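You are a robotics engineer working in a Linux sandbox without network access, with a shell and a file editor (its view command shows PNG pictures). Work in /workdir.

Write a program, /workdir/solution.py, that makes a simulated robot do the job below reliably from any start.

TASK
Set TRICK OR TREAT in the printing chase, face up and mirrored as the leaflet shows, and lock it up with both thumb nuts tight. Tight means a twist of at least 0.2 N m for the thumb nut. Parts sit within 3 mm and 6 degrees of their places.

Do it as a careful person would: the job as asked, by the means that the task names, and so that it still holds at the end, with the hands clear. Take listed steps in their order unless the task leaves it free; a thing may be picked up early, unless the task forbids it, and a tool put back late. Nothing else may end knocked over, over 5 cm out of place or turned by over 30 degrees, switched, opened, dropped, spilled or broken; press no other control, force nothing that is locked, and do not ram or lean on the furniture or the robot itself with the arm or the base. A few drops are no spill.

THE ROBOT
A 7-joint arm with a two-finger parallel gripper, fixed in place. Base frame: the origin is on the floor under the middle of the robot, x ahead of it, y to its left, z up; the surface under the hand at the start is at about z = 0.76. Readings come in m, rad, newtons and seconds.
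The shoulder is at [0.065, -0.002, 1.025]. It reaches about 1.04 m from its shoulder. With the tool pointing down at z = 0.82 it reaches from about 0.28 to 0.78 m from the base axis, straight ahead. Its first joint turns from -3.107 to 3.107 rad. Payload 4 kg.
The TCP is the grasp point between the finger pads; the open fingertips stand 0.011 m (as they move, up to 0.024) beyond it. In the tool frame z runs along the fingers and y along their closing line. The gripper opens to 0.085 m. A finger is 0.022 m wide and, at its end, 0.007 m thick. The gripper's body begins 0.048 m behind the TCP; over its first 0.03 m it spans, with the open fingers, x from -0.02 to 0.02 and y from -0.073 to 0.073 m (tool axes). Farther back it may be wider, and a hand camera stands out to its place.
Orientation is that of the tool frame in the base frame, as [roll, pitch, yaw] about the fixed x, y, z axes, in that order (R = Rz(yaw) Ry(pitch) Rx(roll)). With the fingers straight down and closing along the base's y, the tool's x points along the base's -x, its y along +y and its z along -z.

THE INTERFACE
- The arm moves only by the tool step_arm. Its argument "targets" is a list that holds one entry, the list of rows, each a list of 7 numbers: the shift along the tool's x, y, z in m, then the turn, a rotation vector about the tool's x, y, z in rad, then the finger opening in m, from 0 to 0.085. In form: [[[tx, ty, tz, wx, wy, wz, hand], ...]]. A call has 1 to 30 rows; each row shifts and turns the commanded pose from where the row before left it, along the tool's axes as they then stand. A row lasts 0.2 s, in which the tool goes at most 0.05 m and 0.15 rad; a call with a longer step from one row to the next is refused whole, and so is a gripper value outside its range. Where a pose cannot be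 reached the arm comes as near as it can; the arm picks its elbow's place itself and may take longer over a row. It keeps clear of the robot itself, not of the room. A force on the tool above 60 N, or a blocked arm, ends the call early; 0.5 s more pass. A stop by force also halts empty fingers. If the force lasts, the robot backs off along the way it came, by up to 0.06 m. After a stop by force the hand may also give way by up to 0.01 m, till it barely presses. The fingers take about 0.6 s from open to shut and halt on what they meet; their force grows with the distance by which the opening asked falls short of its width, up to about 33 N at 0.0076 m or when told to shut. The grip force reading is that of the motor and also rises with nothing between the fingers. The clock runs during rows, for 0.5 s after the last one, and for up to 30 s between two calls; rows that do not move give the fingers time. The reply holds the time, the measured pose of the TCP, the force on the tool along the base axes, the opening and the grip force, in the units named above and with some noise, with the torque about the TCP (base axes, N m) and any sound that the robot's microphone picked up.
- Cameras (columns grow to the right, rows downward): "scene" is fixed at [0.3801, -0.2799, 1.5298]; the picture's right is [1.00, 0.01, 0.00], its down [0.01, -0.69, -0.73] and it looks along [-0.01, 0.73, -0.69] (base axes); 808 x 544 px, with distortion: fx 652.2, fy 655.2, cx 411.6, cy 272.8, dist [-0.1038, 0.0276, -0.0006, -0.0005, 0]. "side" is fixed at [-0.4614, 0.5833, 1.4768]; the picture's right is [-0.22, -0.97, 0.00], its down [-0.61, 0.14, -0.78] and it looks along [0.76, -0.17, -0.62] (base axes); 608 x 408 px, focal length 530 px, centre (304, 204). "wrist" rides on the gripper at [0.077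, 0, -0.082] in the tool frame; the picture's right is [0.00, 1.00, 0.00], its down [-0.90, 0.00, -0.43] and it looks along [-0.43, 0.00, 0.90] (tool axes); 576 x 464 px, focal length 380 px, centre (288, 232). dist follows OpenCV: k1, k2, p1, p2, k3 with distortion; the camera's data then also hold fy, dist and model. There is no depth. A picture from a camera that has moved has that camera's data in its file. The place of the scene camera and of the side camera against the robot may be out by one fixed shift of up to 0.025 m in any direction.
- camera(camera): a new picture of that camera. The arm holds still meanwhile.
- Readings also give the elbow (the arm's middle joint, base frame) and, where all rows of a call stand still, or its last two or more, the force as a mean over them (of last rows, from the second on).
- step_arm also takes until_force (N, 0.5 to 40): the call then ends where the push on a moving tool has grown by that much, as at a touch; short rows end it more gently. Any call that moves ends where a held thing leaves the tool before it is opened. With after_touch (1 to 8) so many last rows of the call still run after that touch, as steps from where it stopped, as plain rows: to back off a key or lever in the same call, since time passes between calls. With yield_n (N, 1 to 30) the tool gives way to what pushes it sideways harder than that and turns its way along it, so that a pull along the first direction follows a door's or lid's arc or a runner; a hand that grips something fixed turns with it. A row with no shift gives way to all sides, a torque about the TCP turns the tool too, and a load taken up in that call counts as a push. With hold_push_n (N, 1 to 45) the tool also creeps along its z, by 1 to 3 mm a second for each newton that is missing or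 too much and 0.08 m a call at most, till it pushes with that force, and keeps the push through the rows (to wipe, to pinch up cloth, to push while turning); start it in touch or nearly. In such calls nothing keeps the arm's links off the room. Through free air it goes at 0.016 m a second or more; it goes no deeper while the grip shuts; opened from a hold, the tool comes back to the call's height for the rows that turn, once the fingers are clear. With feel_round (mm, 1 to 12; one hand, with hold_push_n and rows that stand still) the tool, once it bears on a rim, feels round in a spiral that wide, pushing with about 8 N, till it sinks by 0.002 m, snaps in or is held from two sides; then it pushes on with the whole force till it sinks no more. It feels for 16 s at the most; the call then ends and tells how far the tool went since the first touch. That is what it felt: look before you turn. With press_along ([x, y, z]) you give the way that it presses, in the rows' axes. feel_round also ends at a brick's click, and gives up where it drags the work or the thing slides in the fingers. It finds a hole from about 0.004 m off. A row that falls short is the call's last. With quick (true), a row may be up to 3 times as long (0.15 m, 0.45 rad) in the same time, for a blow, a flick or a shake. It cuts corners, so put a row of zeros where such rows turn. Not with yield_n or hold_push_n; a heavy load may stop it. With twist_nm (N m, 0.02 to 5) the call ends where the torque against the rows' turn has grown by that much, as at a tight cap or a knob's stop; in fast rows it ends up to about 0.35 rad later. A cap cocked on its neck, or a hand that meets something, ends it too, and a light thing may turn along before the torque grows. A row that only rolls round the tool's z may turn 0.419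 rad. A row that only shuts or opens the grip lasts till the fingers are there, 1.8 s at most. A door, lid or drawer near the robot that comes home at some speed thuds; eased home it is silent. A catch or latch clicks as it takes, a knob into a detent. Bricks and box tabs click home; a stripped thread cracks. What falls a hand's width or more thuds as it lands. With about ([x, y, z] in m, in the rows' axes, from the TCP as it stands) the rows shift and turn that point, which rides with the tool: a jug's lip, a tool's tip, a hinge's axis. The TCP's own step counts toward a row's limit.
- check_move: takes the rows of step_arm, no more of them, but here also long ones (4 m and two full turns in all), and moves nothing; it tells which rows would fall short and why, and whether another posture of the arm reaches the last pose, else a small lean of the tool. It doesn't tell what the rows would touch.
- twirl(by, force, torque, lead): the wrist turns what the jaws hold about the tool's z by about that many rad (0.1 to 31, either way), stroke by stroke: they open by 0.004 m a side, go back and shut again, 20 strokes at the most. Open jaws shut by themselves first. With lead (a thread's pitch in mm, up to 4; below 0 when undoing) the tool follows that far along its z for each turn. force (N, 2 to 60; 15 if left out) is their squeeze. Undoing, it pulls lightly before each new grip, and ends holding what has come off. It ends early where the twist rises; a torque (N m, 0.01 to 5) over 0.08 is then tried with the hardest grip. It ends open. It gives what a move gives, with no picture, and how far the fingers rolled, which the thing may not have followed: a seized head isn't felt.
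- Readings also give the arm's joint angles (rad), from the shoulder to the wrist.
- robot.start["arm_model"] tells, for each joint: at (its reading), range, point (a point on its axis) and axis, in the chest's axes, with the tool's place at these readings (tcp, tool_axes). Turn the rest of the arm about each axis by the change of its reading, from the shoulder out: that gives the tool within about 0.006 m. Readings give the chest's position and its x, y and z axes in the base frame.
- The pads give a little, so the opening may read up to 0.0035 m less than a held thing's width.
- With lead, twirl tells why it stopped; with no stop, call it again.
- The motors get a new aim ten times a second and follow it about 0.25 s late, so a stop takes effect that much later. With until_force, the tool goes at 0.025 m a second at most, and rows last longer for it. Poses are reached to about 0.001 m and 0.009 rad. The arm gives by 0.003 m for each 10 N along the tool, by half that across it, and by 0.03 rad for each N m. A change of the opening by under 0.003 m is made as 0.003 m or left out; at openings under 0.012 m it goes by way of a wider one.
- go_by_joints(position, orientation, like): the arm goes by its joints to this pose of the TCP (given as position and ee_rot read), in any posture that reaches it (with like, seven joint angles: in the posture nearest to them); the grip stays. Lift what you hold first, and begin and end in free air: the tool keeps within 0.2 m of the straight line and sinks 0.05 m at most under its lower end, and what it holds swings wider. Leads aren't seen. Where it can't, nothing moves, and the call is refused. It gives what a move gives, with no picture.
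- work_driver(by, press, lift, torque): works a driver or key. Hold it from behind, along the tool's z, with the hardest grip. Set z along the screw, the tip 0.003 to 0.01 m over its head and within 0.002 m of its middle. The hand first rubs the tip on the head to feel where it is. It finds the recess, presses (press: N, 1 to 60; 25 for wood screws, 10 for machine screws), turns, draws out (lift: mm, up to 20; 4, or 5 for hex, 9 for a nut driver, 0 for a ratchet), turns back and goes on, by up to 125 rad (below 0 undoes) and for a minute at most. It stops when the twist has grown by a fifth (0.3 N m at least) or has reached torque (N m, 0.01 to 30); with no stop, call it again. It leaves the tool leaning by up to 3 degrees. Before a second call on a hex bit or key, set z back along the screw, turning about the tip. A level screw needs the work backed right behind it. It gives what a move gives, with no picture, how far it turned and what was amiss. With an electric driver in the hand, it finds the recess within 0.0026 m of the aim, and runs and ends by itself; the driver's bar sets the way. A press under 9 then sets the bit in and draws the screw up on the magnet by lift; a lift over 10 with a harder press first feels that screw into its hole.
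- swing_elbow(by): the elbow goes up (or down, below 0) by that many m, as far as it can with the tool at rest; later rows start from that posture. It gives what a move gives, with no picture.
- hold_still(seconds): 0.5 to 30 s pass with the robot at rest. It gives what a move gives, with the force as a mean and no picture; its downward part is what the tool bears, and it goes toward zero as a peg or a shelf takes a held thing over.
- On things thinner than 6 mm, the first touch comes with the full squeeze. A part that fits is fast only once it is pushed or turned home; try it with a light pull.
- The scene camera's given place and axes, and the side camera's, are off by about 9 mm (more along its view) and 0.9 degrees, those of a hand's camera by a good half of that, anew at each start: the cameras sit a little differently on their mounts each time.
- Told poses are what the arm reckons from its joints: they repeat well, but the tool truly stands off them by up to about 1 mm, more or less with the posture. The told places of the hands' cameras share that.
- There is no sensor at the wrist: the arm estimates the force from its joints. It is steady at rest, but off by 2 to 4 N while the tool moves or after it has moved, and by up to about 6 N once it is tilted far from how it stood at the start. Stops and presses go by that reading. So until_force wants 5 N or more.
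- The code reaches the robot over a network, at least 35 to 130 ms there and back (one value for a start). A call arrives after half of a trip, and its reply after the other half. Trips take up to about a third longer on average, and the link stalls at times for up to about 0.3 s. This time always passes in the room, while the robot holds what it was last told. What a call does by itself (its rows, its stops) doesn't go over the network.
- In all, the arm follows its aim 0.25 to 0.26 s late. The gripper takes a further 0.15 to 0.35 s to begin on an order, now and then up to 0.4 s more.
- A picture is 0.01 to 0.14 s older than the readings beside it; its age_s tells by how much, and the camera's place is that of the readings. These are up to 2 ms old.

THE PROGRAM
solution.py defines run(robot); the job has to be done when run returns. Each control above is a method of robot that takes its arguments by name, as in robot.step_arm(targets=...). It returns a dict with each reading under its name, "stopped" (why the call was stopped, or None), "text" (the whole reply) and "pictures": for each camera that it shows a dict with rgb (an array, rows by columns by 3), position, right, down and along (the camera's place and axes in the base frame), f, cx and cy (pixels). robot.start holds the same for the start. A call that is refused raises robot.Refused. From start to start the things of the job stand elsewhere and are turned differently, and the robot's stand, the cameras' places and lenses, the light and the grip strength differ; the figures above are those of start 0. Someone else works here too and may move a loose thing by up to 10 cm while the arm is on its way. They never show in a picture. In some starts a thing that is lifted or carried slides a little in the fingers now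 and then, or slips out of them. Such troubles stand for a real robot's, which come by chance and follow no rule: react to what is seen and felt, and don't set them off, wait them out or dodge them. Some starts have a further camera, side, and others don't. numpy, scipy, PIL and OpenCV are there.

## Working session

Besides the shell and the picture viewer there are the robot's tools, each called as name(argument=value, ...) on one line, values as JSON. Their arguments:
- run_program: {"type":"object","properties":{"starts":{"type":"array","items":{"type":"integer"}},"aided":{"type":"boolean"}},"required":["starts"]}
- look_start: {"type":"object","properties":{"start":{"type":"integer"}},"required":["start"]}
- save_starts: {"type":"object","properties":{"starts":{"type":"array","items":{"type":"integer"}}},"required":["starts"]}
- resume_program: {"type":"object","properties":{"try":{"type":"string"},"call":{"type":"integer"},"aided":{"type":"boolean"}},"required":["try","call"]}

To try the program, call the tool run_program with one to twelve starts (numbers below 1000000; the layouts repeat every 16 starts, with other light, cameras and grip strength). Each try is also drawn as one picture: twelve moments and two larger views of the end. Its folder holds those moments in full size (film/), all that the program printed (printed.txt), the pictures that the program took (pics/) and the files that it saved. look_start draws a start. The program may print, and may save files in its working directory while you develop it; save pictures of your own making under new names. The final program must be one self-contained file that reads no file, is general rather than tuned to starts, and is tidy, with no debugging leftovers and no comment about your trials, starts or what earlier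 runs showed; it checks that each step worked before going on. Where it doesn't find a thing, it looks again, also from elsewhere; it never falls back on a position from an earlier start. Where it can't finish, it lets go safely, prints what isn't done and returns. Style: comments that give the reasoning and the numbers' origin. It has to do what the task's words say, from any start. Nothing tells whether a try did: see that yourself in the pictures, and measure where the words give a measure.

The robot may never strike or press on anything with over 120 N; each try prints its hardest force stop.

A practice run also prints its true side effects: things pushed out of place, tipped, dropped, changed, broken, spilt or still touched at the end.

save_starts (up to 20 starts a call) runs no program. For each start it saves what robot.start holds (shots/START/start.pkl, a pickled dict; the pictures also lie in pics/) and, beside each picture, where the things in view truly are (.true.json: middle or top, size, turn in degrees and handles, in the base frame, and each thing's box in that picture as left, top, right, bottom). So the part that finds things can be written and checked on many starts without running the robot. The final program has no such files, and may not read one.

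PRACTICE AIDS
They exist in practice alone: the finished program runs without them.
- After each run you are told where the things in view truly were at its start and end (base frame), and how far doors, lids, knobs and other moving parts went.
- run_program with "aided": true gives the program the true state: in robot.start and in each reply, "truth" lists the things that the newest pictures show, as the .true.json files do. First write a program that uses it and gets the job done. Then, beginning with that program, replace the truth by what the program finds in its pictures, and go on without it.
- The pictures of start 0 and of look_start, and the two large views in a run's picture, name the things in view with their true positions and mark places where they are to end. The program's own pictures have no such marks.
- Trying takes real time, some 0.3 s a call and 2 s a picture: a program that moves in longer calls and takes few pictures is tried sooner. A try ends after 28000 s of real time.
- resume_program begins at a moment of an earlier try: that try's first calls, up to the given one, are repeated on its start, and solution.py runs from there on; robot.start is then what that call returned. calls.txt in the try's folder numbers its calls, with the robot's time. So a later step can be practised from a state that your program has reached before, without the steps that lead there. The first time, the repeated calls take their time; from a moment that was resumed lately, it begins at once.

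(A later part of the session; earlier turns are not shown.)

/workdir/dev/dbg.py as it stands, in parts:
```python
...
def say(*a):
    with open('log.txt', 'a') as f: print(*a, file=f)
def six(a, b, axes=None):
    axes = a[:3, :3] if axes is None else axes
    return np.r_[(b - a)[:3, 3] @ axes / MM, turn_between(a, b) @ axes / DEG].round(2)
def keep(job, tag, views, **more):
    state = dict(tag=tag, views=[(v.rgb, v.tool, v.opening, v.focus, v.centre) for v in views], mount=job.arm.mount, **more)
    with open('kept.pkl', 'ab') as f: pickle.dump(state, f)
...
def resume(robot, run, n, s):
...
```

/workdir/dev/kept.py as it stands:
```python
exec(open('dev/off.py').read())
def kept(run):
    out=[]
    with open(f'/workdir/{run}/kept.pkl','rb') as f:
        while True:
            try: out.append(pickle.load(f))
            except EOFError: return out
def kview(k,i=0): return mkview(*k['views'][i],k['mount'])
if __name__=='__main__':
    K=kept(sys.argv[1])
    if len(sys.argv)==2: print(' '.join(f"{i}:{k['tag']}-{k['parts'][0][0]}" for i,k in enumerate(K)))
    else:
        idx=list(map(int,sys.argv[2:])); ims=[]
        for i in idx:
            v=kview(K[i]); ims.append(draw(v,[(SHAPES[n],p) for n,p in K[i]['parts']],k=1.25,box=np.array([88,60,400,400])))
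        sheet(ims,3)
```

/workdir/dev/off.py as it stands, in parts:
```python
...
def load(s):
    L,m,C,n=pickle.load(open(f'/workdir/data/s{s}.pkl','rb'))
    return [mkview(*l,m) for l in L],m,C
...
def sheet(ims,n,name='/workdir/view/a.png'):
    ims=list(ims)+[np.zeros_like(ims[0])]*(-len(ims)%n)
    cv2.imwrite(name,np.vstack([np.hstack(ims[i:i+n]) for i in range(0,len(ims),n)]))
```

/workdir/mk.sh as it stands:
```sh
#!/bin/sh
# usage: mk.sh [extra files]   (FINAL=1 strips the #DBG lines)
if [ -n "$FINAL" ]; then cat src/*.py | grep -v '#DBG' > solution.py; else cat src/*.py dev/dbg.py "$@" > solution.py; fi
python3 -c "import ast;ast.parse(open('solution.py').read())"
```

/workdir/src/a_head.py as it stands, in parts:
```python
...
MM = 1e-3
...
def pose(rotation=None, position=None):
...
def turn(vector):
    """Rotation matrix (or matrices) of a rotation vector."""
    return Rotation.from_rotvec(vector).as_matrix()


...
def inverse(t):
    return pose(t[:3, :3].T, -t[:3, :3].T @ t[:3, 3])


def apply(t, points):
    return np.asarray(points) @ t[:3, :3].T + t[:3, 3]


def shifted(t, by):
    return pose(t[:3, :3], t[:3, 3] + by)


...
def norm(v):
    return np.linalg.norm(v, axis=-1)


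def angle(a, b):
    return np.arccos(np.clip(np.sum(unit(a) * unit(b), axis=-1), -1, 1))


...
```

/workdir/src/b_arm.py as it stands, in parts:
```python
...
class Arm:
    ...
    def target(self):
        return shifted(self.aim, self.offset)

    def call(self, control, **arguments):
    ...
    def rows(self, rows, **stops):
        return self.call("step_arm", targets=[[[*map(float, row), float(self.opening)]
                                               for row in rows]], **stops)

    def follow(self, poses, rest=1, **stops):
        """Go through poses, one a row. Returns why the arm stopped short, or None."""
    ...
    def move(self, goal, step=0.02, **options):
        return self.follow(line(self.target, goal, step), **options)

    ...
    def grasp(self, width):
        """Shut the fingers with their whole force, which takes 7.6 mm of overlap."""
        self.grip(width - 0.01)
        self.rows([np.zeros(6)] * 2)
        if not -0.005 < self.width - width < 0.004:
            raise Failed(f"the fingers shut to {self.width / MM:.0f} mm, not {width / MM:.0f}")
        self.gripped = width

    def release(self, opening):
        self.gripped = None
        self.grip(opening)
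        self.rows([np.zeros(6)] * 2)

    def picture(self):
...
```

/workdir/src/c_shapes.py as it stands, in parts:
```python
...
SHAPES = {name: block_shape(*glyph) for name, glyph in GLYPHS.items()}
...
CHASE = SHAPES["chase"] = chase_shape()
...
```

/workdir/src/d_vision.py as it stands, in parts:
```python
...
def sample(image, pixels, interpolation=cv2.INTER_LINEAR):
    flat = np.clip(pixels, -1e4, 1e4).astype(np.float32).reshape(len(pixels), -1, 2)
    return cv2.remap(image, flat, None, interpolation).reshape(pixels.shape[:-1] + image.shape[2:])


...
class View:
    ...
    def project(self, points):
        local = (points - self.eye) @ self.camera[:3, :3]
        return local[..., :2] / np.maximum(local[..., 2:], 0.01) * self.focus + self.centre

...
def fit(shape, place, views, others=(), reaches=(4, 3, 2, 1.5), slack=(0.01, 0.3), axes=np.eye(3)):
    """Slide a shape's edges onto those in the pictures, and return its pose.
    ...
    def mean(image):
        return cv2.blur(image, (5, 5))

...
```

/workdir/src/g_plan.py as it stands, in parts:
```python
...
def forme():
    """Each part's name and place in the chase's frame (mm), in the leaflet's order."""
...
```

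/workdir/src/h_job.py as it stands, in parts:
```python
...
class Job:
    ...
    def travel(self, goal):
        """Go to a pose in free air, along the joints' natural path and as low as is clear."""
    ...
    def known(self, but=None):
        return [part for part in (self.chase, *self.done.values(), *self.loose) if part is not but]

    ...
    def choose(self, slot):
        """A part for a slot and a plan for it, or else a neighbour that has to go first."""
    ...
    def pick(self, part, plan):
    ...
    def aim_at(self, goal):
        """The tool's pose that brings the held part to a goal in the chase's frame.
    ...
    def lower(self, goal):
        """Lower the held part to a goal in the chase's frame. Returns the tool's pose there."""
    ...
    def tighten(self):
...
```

resume_program(try="runs/013_start16", call=451)

```text
start 16: the program ran to its end; ended at 1218 s after 54 calls; force stops 0; side effects: none; picture: runs/015_start16/film.png
truly, at the start (base frame, m): spacing bar middle [0.571, 0.182, 0.773], turned 46.0 degrees; spacing bar middle [0.669, 0.326, 0.772], turned 88.0 degrees; wood letter block middle [0.422, 0.569, 0.775], turned -168.0 degrees; wood letter block middle [0.146, 0.544, 0.778], turned -103.0 degrees; wood letter block middle [0.233, 0.573, 0.778], turned 101.0 degrees; wood letter block middle [0.51, 0.377, 0.778], turned 65.0 degrees; wood letter block middle [0.293, 0.371, 0.778], turned -144.0 degrees; pumpkin block middle [0.523, 0.223, 0.778], turned 164.0 degrees; wood letter block middle [0.089, 0.554, 0.776], turned 128.0 degrees; wood letter block middle [0.223, 0.511, 0.778], turned 49.0 degrees; bat block middle [0.499, 0.469, 0.778], turned 62.0 degrees; wood letter block middle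 [0.074, 0.758, 0.772], turned -63.0 degrees; wood letter block middle [0.274, 0.672, 0.778], turned -8.0 degrees; wood letter block middle [0.607, 0.256, 0.778], turned 21.0 degrees; wood letter block middle [0.2, 0.444, 0.777], turned -72.0 degrees; wood letter block middle [0.556, 0.351, 0.778], turned 143.0 degrees
truly, at the end (base frame, m): spacing bar middle [0.357, 0.49, 0.78], turned -45.0 degrees; spacing bar middle [0.324, 0.457, 0.78], turned 135.0 degrees; wood letter block middle [0.347, 0.533, 0.788], turned -45.0 degrees; wood letter block middle [0.362, 0.517, 0.788], turned -45.0 degrees; wood letter block middle [0.374, 0.506, 0.788], turned -45.0 degrees; wood letter block middle [0.387, 0.493, 0.788], turned -45.0 degrees; wood letter block middle [0.335, 0.412, 0.788], turned -45.0 degrees; pumpkin block middle [0.314, 0.5, 0.788], turned -45.0 degrees; wood letter block middle [0.32, 0.427, 0.788], turned -45.0 degrees; wood letter block middle [0.347, 0.467, 0.788], turned -45.0 degrees; bat block middle [0.365, 0.449, 0.788], turned -45.0 degrees; wood letter block middle [0.401, 0.478, 0.788], turned -45.0 degrees; wood letter block middle [0.294, 0.454, 0.788], turned -45.0 degrees; wood letter block middle [0.307, 0.44, 0.788], turned -45.0 degrees; wood letter block middle [0.331, 0.483, 0.788], turned -45.0 degrees; wood letter block middle [0.279, 0.468, 0.788], turned -45.0 degrees
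```

```bash
cd /workdir; ls runs | tail -4; cut -c1-700 runs/015_start16/log.txt | sed 's/joint angles.*chest axes[^a-z]*//' | head -50
```

```text
012_start16
013_start16
013_start19
015_start16
pick nut lean 1 last True tilt 1 t=783 #3 seen nut 0.86 [-0.43  0.58 -0.27 -0.02 -0.    0.05]
  width 25.9 of 25.6 [-0.03 -0.42 -0.37  0.12 -0.12  0.2 ] [0.6 0.3 1.5]
  in hand 0.82 [-0.23 -0.15 -0.01  0.05 -0.   -0.  ] or 0.87 [-1.01 -0.23  0.79  0.3  -0.23 -0.03]
  chase [-1.26 -0.19 -0.21 -0.02  0.01  0.06] part [ 1.69  0.05 26.8  -0.24  0.11 -0.07]
  in hand 0.84 [-0.13 -0.12  0.    0.07  0.01  0.  ] or 0.88 [-0.75 -0.24  1.26  0.1   1.78 -0.  ]
  chase [-1.28 -0.23 -0.24 -0.01  0.    0.12] part [ 0.02 -0.34 11.62 -0.29  0.16 -0.11]
   stop step_arm stopped in row 8: the force on the tool changed by as much as was asked; the commanded pose now lies on the row's line, as far along as the tool got [1.8 0.4 2.5]
  down #15 [-0.31 -0.31  5.52 -0.26 -0.03 -0.19] [1.8 0.4 2.5]
  twirl #16 time: 866.1
position: [0.4181, 0.4603, 0.8307]
ee_rot: [3.138, -0.003, -2.361]
ft_force: [1.3, -0.5, 0.1]
mean force: [1.3, -0.57, 0.09]
wrist_torque: [0.41, 0.29, 0.23]
grip_width: 0.0389
grip_force: 0.1
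joint angles: [1.211, 0.902, 0.611, 1.286, -0.529, 1.117, -2.908]
elbow: [0.183, 0.309, 1.2821]
chest position: [0.0, 0.0, 1.0249]
chest axes: [[1.0, 0.0, 0.0], [0.0, 1.0, 0.0], [0.0, 0.0, 1.0]]
fingers rolled: 15.184
strokes: 6
  twirl #18 time: 938.3
position: [0.418, 0.4604, 0.829]
ee_rot: [-3.136, 0.014, -2.369]
ft_force: [-0.9, -2.3, 0.9]
mean force: [-0.82, -2.4, 0.79]
wrist_torque: [0.33, 0.07, 0.22]
grip_width: 0.0389
grip_force: 0.1
joint angles: [1.222, 0.897, 0.614, 1.309, -0.527, 1.084, -2.916]
elbow: [0.179, 0.3088, 1.2849]
chest position: [0.0, 0.0, 1.0249]
chest axes: [[1.0, 0.0, 0.0], [0.0, 1.0, 0.0], [0.0, 0.0, 1.0]]
fingers rolled: 15.708
strokes: 6
   stop twirl the twist at the wrist rose to the torque asked for [0.5 0.2 0.7]
  twirl #20 time: 988.8
position: [0.4174, 0.4592, 0.8283]
ee_rot: [-3.141, 0.004, 0.717]
ft_force: [0.5, 0.2, 0.7]
mean force: [0.51, -0.08, 0.67]
wrist_torque: [0.06, 0.12, 0.15]
grip_width: 0.0389
grip_force: 0.0
joint angles: [0.829, 0.857, -0.152, 1.271, 0.133, 1.026, -0.281]
elbow: [0.279, 0.2301, 1.301]
chest position: [0.0, 0.0, 1.0249]
chest axes: [[1.0, 0.0, 0.0], [0.0, 1.0, 0.0], [0.0, 0.0, 1.0]]
fingers rolled: 6.964
```

```bash
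cd /workdir && export OMP_NUM_THREADS=1 OPENCV_FOR_THREADS_NUM=1; sed -n '51,200p' runs/015_start16/log.txt | grep -vE "^(ee_rot|mean force|wrist_torque|grip_|elbow|chest|joint)" | cut -c1-200; rm -f view/a.png; python3 - <<'EOF'
import sys; sys.argv=['x']
exec(open('dev/kept.py').read().split("if __name__")[0])
K=kept('runs/015_start16'); print([k['tag'] for k in K])
ims=[cv2.resize(k['views'][0][0][:,:,::-1],None,fx=.7,fy=.7,interpolation=cv2.INTER_AREA) for k in K if k['tag'] in('twirl','set')]
sheet(ims[:9],4)
EOF
```

```text
strokes: 5
stopped: the twist at the wrist rose to the torque asked for
  set nut 0.7 [-0.1  -0.3  -0.03  0.01  0.01 -0.38]
-- done 18 #25
pick nut lean 2 last True tilt 2 t=1005 #31 seen nut 0.85 [-0.34  0.12 -0.53  0.01 -0.05  0.01]
  width 25.7 of 25.6 [ 0.54 -0.52  0.13 -0.09 -0.08 -0.03] [ 1.9 -0.4 -1. ]
  in hand 0.8 [-0.3   0.08 -0.02 -0.02 -0.01  0.  ] or 0.86 [-0.89  0.2   1.02 -0.21  2.08  0.  ]
  chase [-0.7   1.18 -0.07 -0.   -0.   -0.22] part [ 1.06 -0.95 26.23 -0.1   0.04  0.29]
  in hand 0.82 [-0.08  0.1  -0.01 -0.06 -0.   -0.  ] or 0.85 [-0.79  0.15  1.36 -0.13  2.16 -0.01]
  chase [-0.49  0.79  0.18 -0.   -0.   -0.23] part [-0.27  0.16 11.84 -0.17 -0.    0.33]
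   stop step_arm stopped in row 9: the force on the tool changed by as much as was asked; the commanded pose now lies on the row's line, as far along as the tool got [-0.1  0.2  2.7]
  down #44 [ 0.05 -0.25  5.14 -0.09 -0.02 -0.13] [-0.1  0.2  2.7]
  twirl #45 time: 1091.5
position: [0.3523, 0.3952, 0.8305]
ft_force: [-0.2, 0.6, -1.7]
fingers rolled: 15.533
strokes: 6
  twirl #47 time: 1163.7
position: [0.3523, 0.3947, 0.8289]
ft_force: [-0.3, 0.1, 1.2]
fingers rolled: 15.708
strokes: 6
   stop twirl the twist at the wrist rose to the torque asked for [ 1.2 -0.5 -1.3]
  twirl #49 time: 1213.5
position: [0.3535, 0.3949, 0.8293]
ft_force: [1.2, -0.5, -1.3]
fingers rolled: 6.51
strokes: 5
stopped: the twist at the wrist rose to the torque asked for
  set nut 0.88 [-0.36  0.44 -0.02 -0.    0.01 -0.55]
-- done 19 #54
['pick', 'hover', 'hover', 'twirl', 'twirl', 'twirl', 'set', 'pick', 'hover', 'hover', 'twirl', 'twirl', 'twirl', 'set']
```

View /workdir/view/a.png

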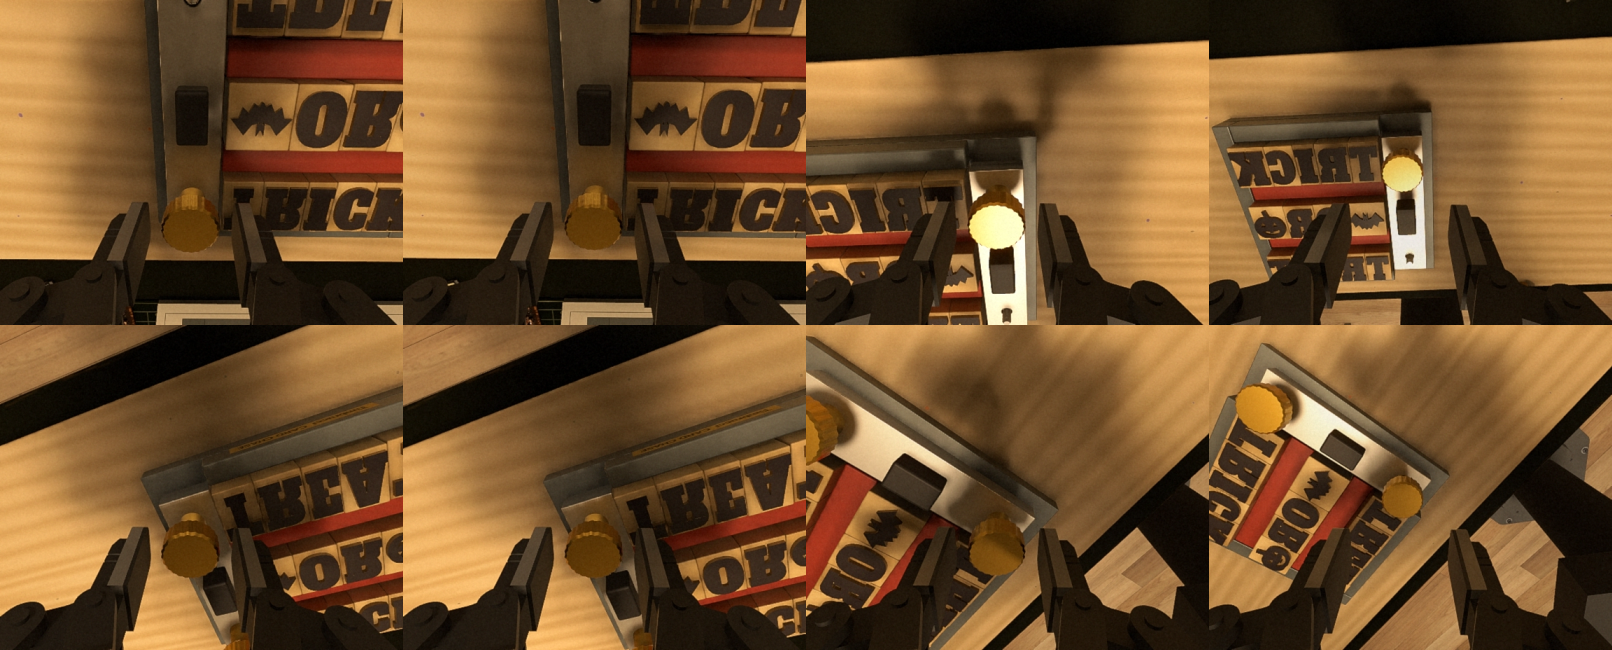

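```bash
cd /workdir && export OMP_NUM_THREADS=1 OPENCV_FOR_THREADS_NUM=1; ls runs/015_start16/film runs/013_start16/film | tr '\n' ' '; for r in 013_start16 013_start19; do grep -E "^  chase" runs/$r/log.txt | awk 'NR%2==0' | sed 's/\[/ /g' | awk '{printf "%s,%s ", $2,$3}'; echo; done; python3 - <<'EOF'
import cv2,glob,numpy as np
for r in('013_start16','015_start16'):
    F=sorted(glob.glob(f'/workdir/runs/{r}/film/*')); print([cv2.imread(f).shape for f in F[:1]+F[-2:]])
EOF
```

```text
runs/013_start16/film: 00_0s.png 01_41s.png 02_77s.png 03_152s.png 04_214s.png 05_296s.png 06_368s.png 07_509s.png 08_699s.png 09_866s.png 10_1014s.png 11_1140s.png  runs/015_start16/film: 00_0s.png 01_41s.png 02_66s.png 03_133s.png 04_191s.png 05_266s.png 06_328s.png 07_457s.png 08_628s.png 09_866s.png 10_989s.png 11_1218s.png 0.,0.27 -0.29,-0. -0.54,-0.44 -0.02,-0.03 -0.42,0.02 -0.22,0.28 -0.42,-0.04 -0.12,-0.14 -0.33,-0.2 -0.67,-0.3 -1.2,-0.15 0.03,0.09 0.08,-0.1 -1.33,0.04 -1.21,-0.15 -1.1,0.25 -0.63,0.17 
0.12,0.29 -0.63,-0.07 0.48,0.14 0.02,0.15 -0.15,0.31 0.03,-0.03 -0.29,0.22 0.16,0.12 -0.17,0.12 -0.31,-0.1 -0.47,-0.31 -0.29,0.1 -1.08,0.12 0.01,-0.1 -0.1,0.37 -0.65,0.36 -0.61,0.4 
[(400, 640, 3), (400, 640, 3), (400, 640, 3)]
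[(400, 640, 3), (400, 640, 3), (400, 640, 3)]
```

View /workdir/runs/015_start16/film.png

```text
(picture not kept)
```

```bash
cd /workdir && export OMP_NUM_THREADS=1 OPENCV_FOR_THREADS_NUM=1; python3 - <<'EOF'
import cv2,glob,numpy as np
def L(f): return cv2.imread(f,0).astype(np.float32)
A=L('runs/013_start16/film/00_0s.png')
def sh(a,b,box):
    x0,y0,x1,y1=box; w=np.eye(2,3,dtype=np.float32)
    try: c,w=cv2.findTransformECC(a[y0:y1,x0:x1],b[y0:y1,x0:x1],w,cv2.MOTION_TRANSLATION,(3,100,1e-6),None,1); return w[:,2].round(2),round(c,2)
    except Exception as e: return None
for f in ['013_start16/film/05_296s.png','013_start16/film/08_699s.png','013_start16/film/11_1140s.png','015_start16/film/11_1218s.png']:
    B=L('runs/'+f); print(f,'board corner',sh(A,B,(225,352,260,385)),'board corner2',sh(A,B,(140,315,165,340)),'chase corner',sh(A,B,(305,246,335,262)),'leaflet',sh(A,B,(130,100,200,160)))
cv2.imwrite('view/a.png',cv2.resize(np.hstack([A[190:280,240:370],B[190:280,240:370]]),None,fx=5,fy=5,interpolation=cv2.INTER_CUBIC))
EOF
```

```text
013_start16/film/05_296s.png board corner (array([-0.06,  0.18], dtype=float32), 1.0) board corner2 (array([0.03, 0.02], dtype=float32), 1.0) chase corner (array([0.12, 0.04], dtype=float32), 0.97) leaflet (array([0., 0.], dtype=float32), 0.97)
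013_start16/film/08_699s.png board corner (array([-0.09,  0.25], dtype=float32), 1.0) board corner2 (array([-0.34,  0.4 ], dtype=float32), 0.86) chase corner (array([0.55, 0.26], dtype=float32), 0.67) leaflet (array([-0.01,  0.01], dtype=float32), 0.97)
013_start16/film/11_1140s.png board corner (array([-0.16,  0.17], dtype=float32), 1.0) board corner2 (array([-0.28,  0.25], dtype=float32), 0.87) chase corner (array([-0.4 ,  0.95], dtype=float32), 0.68) leaflet (array([0., 0.], dtype=float32), 0.99)
015_start16/film/11_1218s.png board corner (array([-0.15,  0.15], dtype=float32), 1.0) board corner2 (array([-0.26,  0.17], dtype=float32), 0.87) chase corner (array([-0.08,  0.61], dtype=float32), 0.69) leaflet (array([-0.02,  0.  ], dtype=float32), 0.99)[ WARN:0@0.082] global loadsave.cpp:1063 imwrite_ Unsupported depth image for selected encoder is fallbacked to CV_8U.
```

```bash
cd /workdir && cat > dev/main2.py <<'EOF'

def run(robot):
    job=resume(robot,'013_start16',17,16); arm=job.arm
    slot=job.forme[17]
    part,plan=job.choose(slot); job.pick(part,plan)
    goal=inverse(job.chase.place)@plan.place; ax=job.chase.place[:3,:3]; up=ax[:,2]
    job.travel(shifted(plan.place@inverse(job.held.place),0.026*up))
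    tool=job.aim_at(goal); arm.move(shifted(tool,0.012*up),step=0.005); tool=job.aim_at(goal)
    for off in (3,2.2,1.6,1.1,.7,0):
        aim=shifted(tool,off*MM*ax[:,1])
        arm.move(shifted(aim,0.011*up),step=0.003)
        arm.move(shifted(aim,0.002*up),step=0.0012,until_force=7)
        h=six(tool,arm.tool,ax); say('off',off,h,arm.force)
        if h[2]<6.8: break
        if off==1.6:
            pass
    job.tighten()
    arm.grasp(0.0256)
    def tz(): return round(robot.hold_still(seconds=0.5)['wrist_torque'][2],3)
    t0=arm.told.copy(); say('start',tz())
    for k in range(14):
        arm.follow([arm.target@pose(turn(0.02*Z))],rest=1); say('cw',k,round(six(t0,arm.told)[5],2),arm.reply['wrist_torque'][2],arm.force)
        if abs(arm.reply['wrist_torque'][2])>0.55: break
    for k in range(30):
        arm.follow([arm.target@pose(turn(-0.02*Z))],rest=1); say('ccw',k,round(six(t0,arm.told)[5],2),arm.reply['wrist_torque'][2])
EOF
./mk.sh dev/main2.py
```

```text
(no output)
```

resume_program(try="runs/013_start16", call=451)

```text
start 16: the program ran to its end; ended at 1047 s after 68 calls; force stops 0; side effects: ty nut0 is still touched; picture: runs/016_start16/film.png
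truly, at the start (base frame, m): spacing bar middle [0.571, 0.182, 0.773], turned 46.0 degrees; spacing bar middle [0.669, 0.326, 0.772], turned 88.0 degrees; wood letter block middle [0.422, 0.569, 0.775], turned -168.0 degrees; wood letter block middle [0.146, 0.544, 0.778], turned -103.0 degrees; wood letter block middle [0.233, 0.573, 0.778], turned 101.0 degrees; wood letter block middle [0.51, 0.377, 0.778], turned 65.0 degrees; wood letter block middle [0.293, 0.371, 0.778], turned -144.0 degrees; pumpkin block middle [0.523, 0.223, 0.778], turned 164.0 degrees; wood letter block middle [0.089, 0.554, 0.776], turned 128.0 degrees; wood letter block middle [0.223, 0.511, 0.778], turned 49.0 degrees; bat block middle [0.499, 0.469, 0.778], turned 62.0 degrees; wood letter block middle [0.074, 0.758, 0.772], turned -63.0 degrees; wood letter block middle [0.274, 0.672, 0.778], turned -8.0 degrees; wood letter block middle [0.607, 0.256, 0.778], turned 21.0 degrees; wood letter block middle [0.2, 0.444, 0.777], turned -72.0 degrees; wood letter block middle [0.556, 0.351, 0.778], turned 143.0 degrees
truly, at the end (base frame, m): spacing bar middle [0.357, 0.491, 0.78], turned -45.0 degrees; spacing bar middle [0.324, 0.458, 0.78], turned 135.0 degrees; wood letter block middle [0.346, 0.534, 0.788], turned -45.0 degrees; wood letter block middle [0.361, 0.519, 0.788], turned -45.0 degrees; wood letter block middle [0.373, 0.507, 0.788], turned -45.0 degrees; wood letter block middle [0.386, 0.495, 0.788], turned -45.0 degrees; wood letter block middle [0.335, 0.413, 0.788], turned -45.0 degrees; pumpkin block middle [0.314, 0.501, 0.788], turned -45.0 degrees; wood letter block middle [0.32, 0.428, 0.788], turned -45.0 degrees; wood letter block middle [0.347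, 0.468, 0.788], turned -45.0 degrees; bat block middle [0.365, 0.45, 0.788], turned -45.0 degrees; wood letter block middle [0.401, 0.48, 0.788], turned -45.0 degrees; wood letter block middle [0.294, 0.455, 0.788], turned -45.0 degrees; wood letter block middle [0.307, 0.442, 0.788], turned -45.0 degrees; wood letter block middle [0.33, 0.484, 0.788], turned -45.0 degrees; wood letter block middle [0.279, 0.469, 0.788], turned -45.0 degrees
```

```bash
cd /workdir && r=$(ls -d runs/* | tail -1); grep -E "^(off|start|fingers rolled|stopped|wrist_torque)" $r/log.txt | cut -c1-120; grep -E "^c?cw" $r/log.txt | awk '{printf "%s %s %s | ", $1,$3,$4}'
```

```text
off 3 [0.47 4.08 7.2  0.28 0.14 0.1 ] [-0.3 -2.2  6. ]
off 2.2 [0.61 2.25 7.41 0.15 0.14 0.1 ] [ 0.2 -0.1  1.1]
off 1.6 [-1.23  0.97  6.02 -0.25  0.03  0.1 ] [-0.9  0.   1.5]
wrist_torque: [0.09, 0.41, 0.01]
fingers rolled: 15.184
wrist_torque: [0.14, 0.14, 0.33]
fingers rolled: 15.708
wrist_torque: [0.21, 0.0, 0.14]
fingers rolled: 6.964
stopped: the twist at the wrist rose to the torque asked for
start 0.17
cw 0.57 0.37 | cw 1.66 0.43 | cw 2.86 0.31 | cw 3.95 0.41 | cw 5.1 0.38 | cw 6.19 0.46 | cw 7.28 0.4 | cw 8.36 0.51 | cw 9.57 0.56 | ccw 9.4 0.1 | ccw 7.97 0.19 | ccw 7.28 0.09 | ccw 5.9 0.08 | ccw 4.87 0.05 | ccw 3.55 0.03 | ccw 2.87 0.01 | ccw 1.26 0.08 | ccw 0.06 0.12 | ccw -1.03 0.08 | ccw -2.12 -0.03 | ccw -3.32 -0.02 | ccw -4.24 -0.04 | ccw -5.61 0.11 | ccw -6.93 0.18 | ccw -7.85 0.3 | ccw -9.34 0.23 | ccw -10.2 0.2 | ccw -11.4 0.21 | ccw -12.55 0.21 | ccw -13.64 0.22 | ccw -14.84 0.22 | ccw -15.93 0.25 | ccw -17.25 0.17 | ccw -18.45 0.24 | ccw -19.59 0.14 | ccw -20.51 0.1 | ccw -21.71 0.06 | ccw -22.92 0.11 | ccw -24.01 0.12 | 
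```

```bash
cd /workdir && cat > dev/main2.py <<'EOF'

def run(robot):
    job=resume(robot,'013_start16',17,16); arm=job.arm
    slot=job.forme[17]
    part,plan=job.choose(slot); job.pick(part,plan)
    job.lower(inverse(job.chase.place)@plan.place)
    job.tighten()
    t0=arm.target.copy(); rec=[]
    def chase():
        v=arm.picture(); keep(job,'tw',[v],parts=[])
        c=fit(CHASE, job.chase.place, [v], [(p.shape, p.place) for p in job.known()[1:]], reaches=(10,6,4,3,2),slack=(0.003, 0.003, 0.0005, 0.001, 0.001, 0.05))
        job.chase.place=c; return c
    c0=chase()
    for phase in (0,1):
        if phase: arm.move(t0); arm.grasp(0.0256)
        for k in range(72):
            arm.follow([arm.target@pose(turn(0.015*Z))],rest=3)
            rec.append((phase,k,six(t0,arm.told)[5],six(arm.aim,arm.told)[5],arm.reply['wrist_torque'][2],*arm.force))
            if 'sound' in arm.reply['text'] or 'crack' in arm.reply['text']: say(arm.reply['text'][-200:])
            if phase and k%6==5:
                d=six(c0,chase()); say('ch',k,d)
                if abs(d[5])>6: break
    np.save('rec.npy',np.array(rec))
    arm.release(0.04)
EOF
./mk.sh dev/main2.py
```

```text
(no output)
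```

resume_program(try="runs/013_start16", call=451)

```text
start 16: the program ran to its end; ended at 1194 s after 183 calls; force stops 0; side effects: none; picture: runs/017_start16/film.png
truly, at the start (base frame, m): spacing bar middle [0.571, 0.182, 0.773], turned 46.0 degrees; spacing bar middle [0.669, 0.326, 0.772], turned 88.0 degrees; wood letter block middle [0.422, 0.569, 0.775], turned -168.0 degrees; wood letter block middle [0.146, 0.544, 0.778], turned -103.0 degrees; wood letter block middle [0.233, 0.573, 0.778], turned 101.0 degrees; wood letter block middle [0.51, 0.377, 0.778], turned 65.0 degrees; wood letter block middle [0.293, 0.371, 0.778], turned -144.0 degrees; pumpkin block middle [0.523, 0.223, 0.778], turned 164.0 degrees; wood letter block middle [0.089, 0.554, 0.776], turned 128.0 degrees; wood letter block middle [0.223, 0.511, 0.778], turned 49.0 degrees; bat block middle [0.499, 0.469, 0.778], turned 62.0 degrees; wood letter block middle [0.074, 0.758, 0.772], turned -63.0 degrees; wood letter block middle [0.274, 0.672, 0.778], turned -8.0 degrees; wood letter block middle [0.607, 0.256, 0.778], turned 21.0 degrees; wood letter block middle [0.2, 0.444, 0.777], turned -72.0 degrees; wood letter block middle [0.556, 0.351, 0.778], turned 143.0 degrees
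truly, at the end (base frame, m): spacing bar middle [0.357, 0.49, 0.78], turned -46.0 degrees; spacing bar middle [0.324, 0.458, 0.78], turned 134.0 degrees; wood letter block middle [0.347, 0.534, 0.788], turned -46.0 degrees; wood letter block middle [0.362, 0.518, 0.788], turned -46.0 degrees; wood letter block middle [0.374, 0.506, 0.788], turned -46.0 degrees; wood letter block middle [0.387, 0.494, 0.788], turned -46.0 degrees; wood letter block middle [0.334, 0.413, 0.788], turned -46.0 degrees; pumpkin block middle [0.315, 0.501, 0.788], turned -46.0 degrees; wood letter block middle [0.319, 0.428, 0.788], turned -46.0 degrees; wood letter block middle [0.347, 0.468, 0.788], turned -46.0 degrees; bat block middle [0.365, 0.449, 0.788], turned -46.0 degrees; wood letter block middle [0.401, 0.478, 0.788], turned -46.0 degrees; wood letter block middle [0.293, 0.456, 0.788], turned -46.0 degrees; wood letter block middle [0.306, 0.442, 0.788], turned -46.0 degrees; wood letter block middle [0.331, 0.484, 0.788], turned -46.0 degrees; wood letter block middle [0.279, 0.47, 0.788], turned -46.0 degrees
```

```bash
cd /workdir && r=$(ls -d runs/* | tail -1); grep -E "^(ch |fingers rolled|stopped|.*sound|.*crack)" $r/log.txt | cut -c1-120; python3 -c "
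import numpy as np; np.set_printoptions(suppress=True,precision=2,linewidth=150)
r=np.load('$r/rec.npy')
for p in (0,1):
    a=r[r[:,0]==p]; a=a[:len(a)//6*6].reshape(-1,6,8); print('ang',a.mean(1)[:,2]); print('lag',a.mean(1)[:,3]); print('tz ',a.mean(1)[:,4]); print('sd ',a.std(1)[:,4])
"
```

```text
fingers rolled: 15.184
fingers rolled: 12.566
fingers rolled: 10.105
stopped: the twist at the wrist rose to the torque asked for
ch 5 [ 0.05  0.29  0.23 -0.    0.01 -0.27]
ch 11 [ 0.99 -0.1  -0.24 -0.02  0.01  0.08]
ch 17 [ 0.83 -0.22 -0.52 -0.03  0.01  0.01]
ch 23 [-0.1  -0.11 -0.99 -0.05  0.02 -0.29]
ch 29 [-0.13 -0.01 -1.21 -0.05  0.01 -0.29]
ch 35 [-0.25  0.17 -1.14 -0.05  0.02 -0.37]
ch 41 [-0.2   0.66 -1.04 -0.06  0.02 -0.56]
ch 47 [-0.37  0.68 -1.02 -0.06  0.01 -0.62]
ch 53 [-0.45  0.85 -1.11 -0.06  0.01 -0.67]
ch 59 [-0.67  1.3  -1.2  -0.07  0.01 -0.75]
ch 65 [-0.52  1.32 -1.22 -0.08  0.02 -0.85]
ch 71 [-0.58  1.56 -1.16 -0.08  0.02 -0.93]
ang [ 2.83  8.09 13.16 18.27 23.52 28.76 33.75 39.02 44.15 49.28 54.46 59.56]
lag [-0.18 -0.08 -0.16 -0.21 -0.12 -0.03 -0.2  -0.08 -0.12 -0.14 -0.12 -0.17]
tz  [0.13 0.14 0.09 0.21 0.23 0.2  0.24 0.13 0.06 0.03 0.05 0.1 ]
sd  [0.03 0.07 0.1  0.04 0.05 0.07 0.02 0.05 0.04 0.06 0.06 0.03]
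ang [ 2.5   7.7  12.87 17.9  23.07 28.23 33.43 38.62 43.66 48.78 54.02 59.29]
lag [-0.51 -0.47 -0.46 -0.57 -0.57 -0.56 -0.52 -0.48 -0.6  -0.64 -0.55 -0.44]
tz  [0.27 0.15 0.09 0.15 0.2  0.34 0.32 0.28 0.27 0.29 0.4  0.42]
sd  [0.06 0.1  0.04 0.05 0.06 0.08 0.04 0.08 0.03 0.06 0.07 0.08]
```

```bash
cd /workdir && export OMP_NUM_THREADS=1 OPENCV_FOR_THREADS_NUM=1; rm -f view/a.png; python3 - <<'EOF'
import sys; sys.argv=['x']
exec(open('dev/kept.py').read().split("if __name__")[0])
K=[k for k in kept('runs/017_start16') if k['tag']=='tw']
ims=[]
for k in K[1:13]:
    im=k['views'][0][0][250:390,215:365,::-1]; im=(255*(im/max(np.percentile(im,97),60)).clip(0,1)**.8).astype(np.uint8)
    ims.append(cv2.resize(im,None,fx=2.4,fy=2.4,interpolation=cv2.INTER_CUBIC))
sheet(ims,4)
EOF
```

```text
(no output)
```

View /workdir/view/a.png

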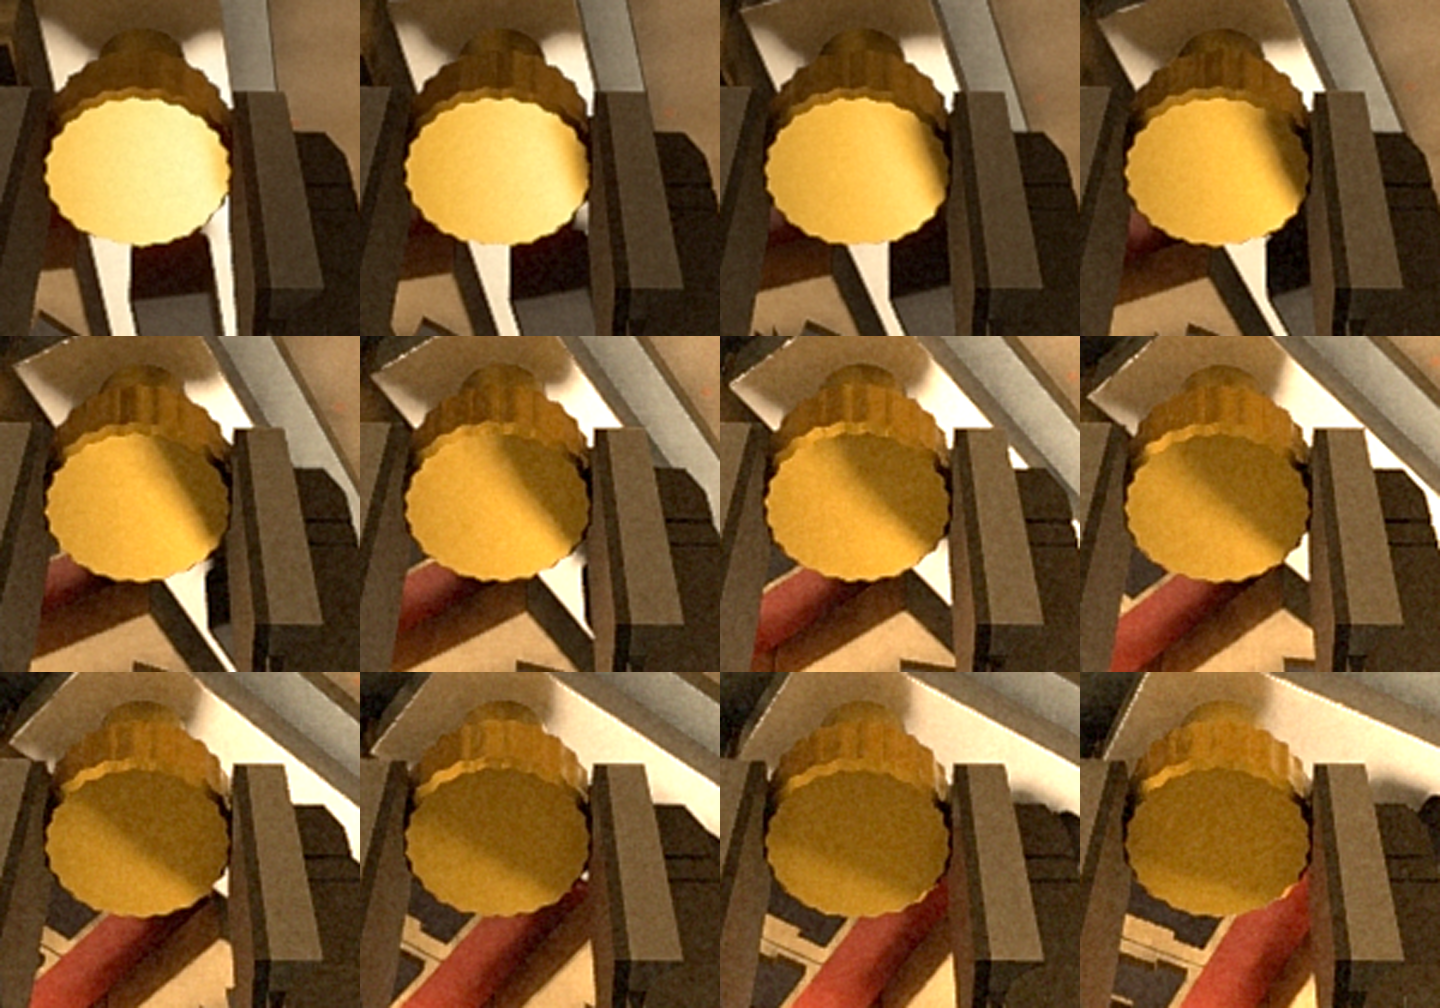

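```bash
cd /workdir && export OMP_NUM_THREADS=1 OPENCV_FOR_THREADS_NUM=1; cat > dev/t_knurl.py <<'EOF'
import sys; args=sys.argv[1:]
exec(open('dev/kept.py').read().split("if __name__")[0])
run=args[0]
K=[k for k in kept(run) if k['tag']=='tw']
st=pickle.load(open('runs/013_start16/state17.pkl','rb')); C=st['chase']
for k in K:
    v=kview(k); p=C@forme()[17].place
    p=fit(SHAPES['nut'],p,[v],reaches=(8,5,3,2),slack=(.003,.003,.0003,.001,.001,.001))
    t=np.radians(np.arange(0,360,1.)); rr=np.arange(10.5,14.5,.1)
    P=apply(p,np.stack([np.outer(np.cos(t),rr),np.outer(np.sin(t),rr),np.full((360,len(rr)),25.7)],-1)*MM)
    im=sample(v.tone,v.project(P),cv2.INTER_CUBIC); g=norm(np.diff(im,axis=1)); g=g**3
    r=(g*rr[:-1]).sum(1)/g.sum(1)
    d=(apply(inverse(p),v.eye)); far=np.cos(t-np.arctan2(d[1],d[0]))<-0.35
    r=r-ndimage.gaussian_filter1d(r,8,mode='wrap')
    amp={n:(r*far*np.exp(-1j*n*t)).sum()/far.sum() for n in (20,22,24,26,28)}
    n=24; yaw=np.degrees(np.arctan2(*(C[:3,:3].T@v.tool[:3,0])[[1,0]]))
    print(round(yaw,1),' knurl phase (deg, chase frame):',round(-np.degrees(np.angle(amp[n]))/n,1),{m:round(abs(a),2) for m,a in amp.items()})
EOF
python3 dev/t_knurl.py runs/017_start16 | sed 's/np.float64//g'
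```

```text
86.1  knurl phase (deg, chase frame): -2.3 {20: (0.04), 22: (0.07), 24: (0.07), 26: (0.06), 28: (0.02)}
81.3  knurl phase (deg, chase frame): -6.6 {20: (0.07), 22: (0.04), 24: (0.12), 26: (0.08), 28: (0.08)}
76.2  knurl phase (deg, chase frame): 6.3 {20: (0.05), 22: (0.05), 24: (0.04), 26: (0.05), 28: (0.08)}
71.0  knurl phase (deg, chase frame): -7.0 {20: (0.04), 22: (0.03), 24: (0.08), 26: (0.06), 28: (0.03)}
66.2  knurl phase (deg, chase frame): 6.4 {20: (0.04), 22: (0.01), 24: (0.1), 26: (0.05), 28: (0.08)}
60.7  knurl phase (deg, chase frame): 1.9 {20: (0.05), 22: (0.05), 24: (0.07), 26: (0.12), 28: (0.04)}
55.7  knurl phase (deg, chase frame): 1.4 {20: (0.01), 22: (0.03), 24: (0.06), 26: (0.03), 28: (0.01)}
50.5  knurl phase (deg, chase frame): 0.4 {20: (0.02), 22: (0.03), 24: (0.06), 26: (0.07), 28: (0.0)}
45.4  knurl phase (deg, chase frame): -0.0 {20: (0.04), 22: (0.02), 24: (0.1), 26: (0.03), 28: (0.03)}
40.3  knurl phase (deg, chase frame): -1.5 {20: (0.02), 22: (0.01), 24: (0.07), 26: (0.03), 28: (0.02)}
35.2  knurl phase (deg, chase frame): -3.6 {20: (0.03), 22: (0.03), 24: (0.1), 26: (0.03), 28: (0.05)}
30.0  knurl phase (deg, chase frame): -4.7 {20: (0.02), 22: (0.04), 24: (0.09), 26: (0.04), 28: (0.03)}
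24.7  knurl phase (deg, chase frame): -5.1 {20: (0.04), 22: (0.03), 24: (0.06), 26: (0.0), 28: (0.05)}
```

```bash
cd /workdir && cat > dev/main2.py <<'EOF'

def run(robot):
    job=resume(robot,'013_start16',17,16); arm=job.arm
    slot=job.forme[17]
    part,plan=job.choose(slot); job.pick(part,plan)
    job.lower(inverse(job.chase.place)@plan.place)
    job.tighten()
    def chase():
        v=arm.picture(); keep(job,'tw',[v],parts=[])
        c=fit(CHASE, job.chase.place, [v], [(p.shape, p.place) for p in job.known()[1:]], reaches=(14,10,6,4,3,2),slack=(0.003, 0.003, 0.0005, 0.001, 0.001, 0.05))
        job.chase.place=c; return c
    c0=chase()
    for tq in (0.3,0.3,0.35,0.4,0.45,0.5,0.6,0.8,1.2):
        st=arm.call('twirl',by=0.8,force=30,torque=tq,lead=1); arm.aim=arm.told
        t=arm.reply['text']; say('tq',tq,t[t.index('fingers rolled'):].replace('\n',' | '),'| chase',six(c0,chase()), [k for k in arm.reply if 'sound' in k])
    say(list(arm.reply))
EOF
./mk.sh dev/main2.py
```

```text
(no output)
```

resume_program(try="runs/013_start16", call=451)

```text
start 16: the program ran to its end; ended at 1087 s after 40 calls; force stops 0; side effects: none; picture: runs/018_start16/film.png
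truly, at the start (base frame, m): spacing bar middle [0.571, 0.182, 0.773], turned 46.0 degrees; spacing bar middle [0.669, 0.326, 0.772], turned 88.0 degrees; wood letter block middle [0.422, 0.569, 0.775], turned -168.0 degrees; wood letter block middle [0.146, 0.544, 0.778], turned -103.0 degrees; wood letter block middle [0.233, 0.573, 0.778], turned 101.0 degrees; wood letter block middle [0.51, 0.377, 0.778], turned 65.0 degrees; wood letter block middle [0.293, 0.371, 0.778], turned -144.0 degrees; pumpkin block middle [0.523, 0.223, 0.778], turned 164.0 degrees; wood letter block middle [0.089, 0.554, 0.776], turned 128.0 degrees; wood letter block middle [0.223, 0.511, 0.778], turned 49.0 degrees; bat block middle [0.499, 0.469, 0.778], turned 62.0 degrees; wood letter block middle [0.074, 0.758, 0.772], turned -63.0 degrees; wood letter block middle [0.274, 0.672, 0.778], turned -8.0 degrees; wood letter block middle [0.607, 0.256, 0.778], turned 21.0 degrees; wood letter block middle [0.2, 0.444, 0.777], turned -72.0 degrees; wood letter block middle [0.556, 0.351, 0.778], turned 143.0 degrees
truly, at the end (base frame, m): spacing bar middle [0.357, 0.49, 0.78], turned -45.0 degrees; spacing bar middle [0.323, 0.457, 0.78], turned 135.0 degrees; wood letter block middle [0.346, 0.533, 0.788], turned -45.0 degrees; wood letter block middle [0.361, 0.518, 0.788], turned -45.0 degrees; wood letter block middle [0.373, 0.507, 0.788], turned -45.0 degrees; wood letter block middle [0.386, 0.494, 0.788], turned -45.0 degrees; wood letter block middle [0.334, 0.413, 0.788], turned -45.0 degrees; pumpkin block middle [0.314, 0.501, 0.788], turned -45.0 degrees; wood letter block middle [0.319, 0.428, 0.788], turned -45.0 degrees; wood letter block middle [0.346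, 0.468, 0.788], turned -45.0 degrees; bat block middle [0.364, 0.45, 0.788], turned -45.0 degrees; wood letter block middle [0.401, 0.479, 0.788], turned -45.0 degrees; wood letter block middle [0.293, 0.455, 0.788], turned -45.0 degrees; wood letter block middle [0.306, 0.442, 0.788], turned -45.0 degrees; wood letter block middle [0.33, 0.484, 0.788], turned -45.0 degrees; wood letter block middle [0.278, 0.469, 0.788], turned -45.0 degrees
```

```bash
cd /workdir && r=$(ls -d runs/* | tail -1); grep -E "^(tq |fingers rolled|stopped|\[)" $r/log.txt | cut -c1-330; export OMP_NUM_THREADS=1;  python3 dev/t_knurl.py $r | sed 's/np.float64//g' | cut -c1-50
```

```text
fingers rolled: 15.184
fingers rolled: 15.708
fingers rolled: 6.964
stopped: the twist at the wrist rose to the torque asked for
tq 0.3 fingers rolled: 0.035 | strokes: 2 | stopped: the twist at the wrist rose to the torque asked for | chase [ 0.29 -0.13 -0.37 -0.01  0.01  0.16] []
tq 0.3 fingers rolled: 0.017 | strokes: 2 | stopped: the twist at the wrist rose to the torque asked for | chase [ 0.43 -0.27 -0.91 -0.03  0.01  0.01] []
tq 0.35 fingers rolled: 0.017 | strokes: 2 | stopped: the twist at the wrist rose to the torque asked for | chase [ 0.46 -0.31 -1.09 -0.03  0.01  0.18] []
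tq 0.4 fingers rolled: 0.017 | strokes: 2 | stopped: the twist at the wrist rose to the torque asked for | chase [ 0.46 -0.19 -1.11 -0.04  0.01  0.12] []
tq 0.45 fingers rolled: 0.803 | strokes: 1 | chase [-0.07  0.62 -0.44 -0.05  0.   -0.21] []
tq 0.5 fingers rolled: 0.803 | strokes: 1 | chase [-0.36  1.13 -0.62 -0.05  0.01 -0.23] []
tq 0.6 fingers rolled: 0.803 | strokes: 1 | chase [ 0.4   0.27 -0.39 -0.04  0.02  0.07] []
tq 0.8 fingers rolled: 0.803 | strokes: 1 | chase [ 0.78  0.7  -0.58 -0.04  0.03  0.1 ] []
tq 1.2 fingers rolled: 0.803 | strokes: 1 | chase [ 0.58  0.37 -0.4  -0.04  0.03  0.22] []
['stopped', 'text', 'time', 'position', 'ee_rot', 'ft_force', 'mean force', 'wrist_torque', 'grip_width', 'grip_force', 'joint angles', 'elbow', 'chest position', 'chest axes', 'fingers rolled', 'strokes', 'pictures']
87.9  knurl phase (deg, chase frame): -2.6 {20: (0
73.3  knurl phase (deg, chase frame): -5.2 {20: (0
69.7  knurl phase (deg, chase frame): -7.4 {20: (0
66.1  knurl phase (deg, chase frame): 5.1 {20: (0.
62.3  knurl phase (deg, chase frame): 3.5 {20: (0.
16.9  knurl phase (deg, chase frame): 1.8 {20: (0.
-29.0  knurl phase (deg, chase frame): 3.2 {20: (0
-74.8  knurl phase (deg, chase frame): -0.3 {20: (
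-75.4  knurl phase (deg, chase frame): -1.6 {20: (
-66.0  knurl phase (deg, chase frame): -2.0 {20: (
```

```bash
cd /workdir && cat > dev/main2.py <<'EOF'

def run(robot):
    job=resume(robot,'013_start16',17,16); arm=job.arm
    slot=job.forme[17]
    part,plan=job.choose(slot); job.pick(part,plan)
    goal=inverse(job.chase.place)@plan.place; ax=job.chase.place[:3,:3]; up=ax[:,2]
    job.travel(shifted(plan.place@inverse(job.held.place),0.026*up))
    tool=job.aim_at(goal)
    for off in ((0,0),(0,2.5),(-2.5,0),(0,0)):
        arm.move(shifted(tool,0.012*up),step=0.003); say('lift',arm.force); tool=job.aim_at(goal)
        aim=shifted(tool,ax@[*off,0]*MM)
        arm.move(shifted(aim,0.010*up),step=0.003)
        arm.move(shifted(aim,-0.001*up),step=0.0018,until_force=7)
        say('off',off,six(tool,arm.tool,ax),arm.force)
        t0=arm.reply['time']
        st=arm.rows([np.zeros(6)]*10,hold_push_n=8,feel_round=3); arm.aim=arm.told
        t=arm.reply['text']; say('felt',round(arm.reply['time']-t0,1),six(tool,arm.tool,ax),arm.force,t[t.index('chest axes'):].split('\n')[1:])
    arm.move(shifted(tool,0.012*up),step=0.003); job.aim_at(goal)
EOF
./mk.sh dev/main2.py
```

```text
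(no output)
```

resume_program(try="runs/013_start16", call=451)

```text
start 16: the program ran to its end; ended at 871 s after 34 calls; force stops 0; side effects: ty nut0 is still touched; picture: runs/019_start16/film.png
truly, at the start (base frame, m): spacing bar middle [0.571, 0.182, 0.773], turned 46.0 degrees; spacing bar middle [0.669, 0.326, 0.772], turned 88.0 degrees; wood letter block middle [0.422, 0.569, 0.775], turned -168.0 degrees; wood letter block middle [0.146, 0.544, 0.778], turned -103.0 degrees; wood letter block middle [0.233, 0.573, 0.778], turned 101.0 degrees; wood letter block middle [0.51, 0.377, 0.778], turned 65.0 degrees; wood letter block middle [0.293, 0.371, 0.778], turned -144.0 degrees; pumpkin block middle [0.523, 0.223, 0.778], turned 164.0 degrees; wood letter block middle [0.089, 0.554, 0.776], turned 128.0 degrees; wood letter block middle [0.223, 0.511, 0.778], turned 49.0 degrees; bat block middle [0.499, 0.469, 0.778], turned 62.0 degrees; wood letter block middle [0.074, 0.758, 0.772], turned -63.0 degrees; wood letter block middle [0.274, 0.672, 0.778], turned -8.0 degrees; wood letter block middle [0.607, 0.256, 0.778], turned 21.0 degrees; wood letter block middle [0.2, 0.444, 0.777], turned -72.0 degrees; wood letter block middle [0.556, 0.351, 0.778], turned 143.0 degrees
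truly, at the end (base frame, m): spacing bar middle [0.353, 0.491, 0.78], turned -45.0 degrees; spacing bar middle [0.32, 0.458, 0.78], turned 135.0 degrees; wood letter block middle [0.342, 0.534, 0.788], turned -45.0 degrees; wood letter block middle [0.358, 0.519, 0.788], turned -45.0 degrees; wood letter block middle [0.369, 0.507, 0.788], turned -45.0 degrees; wood letter block middle [0.382, 0.495, 0.788], turned -45.0 degrees; wood letter block middle [0.331, 0.413, 0.788], turned -45.0 degrees; pumpkin block middle [0.31, 0.501, 0.788], turned -45.0 degrees; wood letter block middle [0.316, 0.428, 0.788], turned -45.0 degrees; wood letter block middle [0.343, 0.469, 0.788], turned -45.0 degrees; bat block middle [0.361, 0.45, 0.788], turned -45.0 degrees; wood letter block middle [0.397, 0.48, 0.788], turned -45.0 degrees; wood letter block middle [0.29, 0.455, 0.788], turned -45.0 degrees; wood letter block middle [0.302, 0.442, 0.788], turned -45.0 degrees; wood letter block middle [0.326, 0.484, 0.788], turned -45.0 degrees; wood letter block middle [0.275, 0.469, 0.788], turned -45.0 degrees
```

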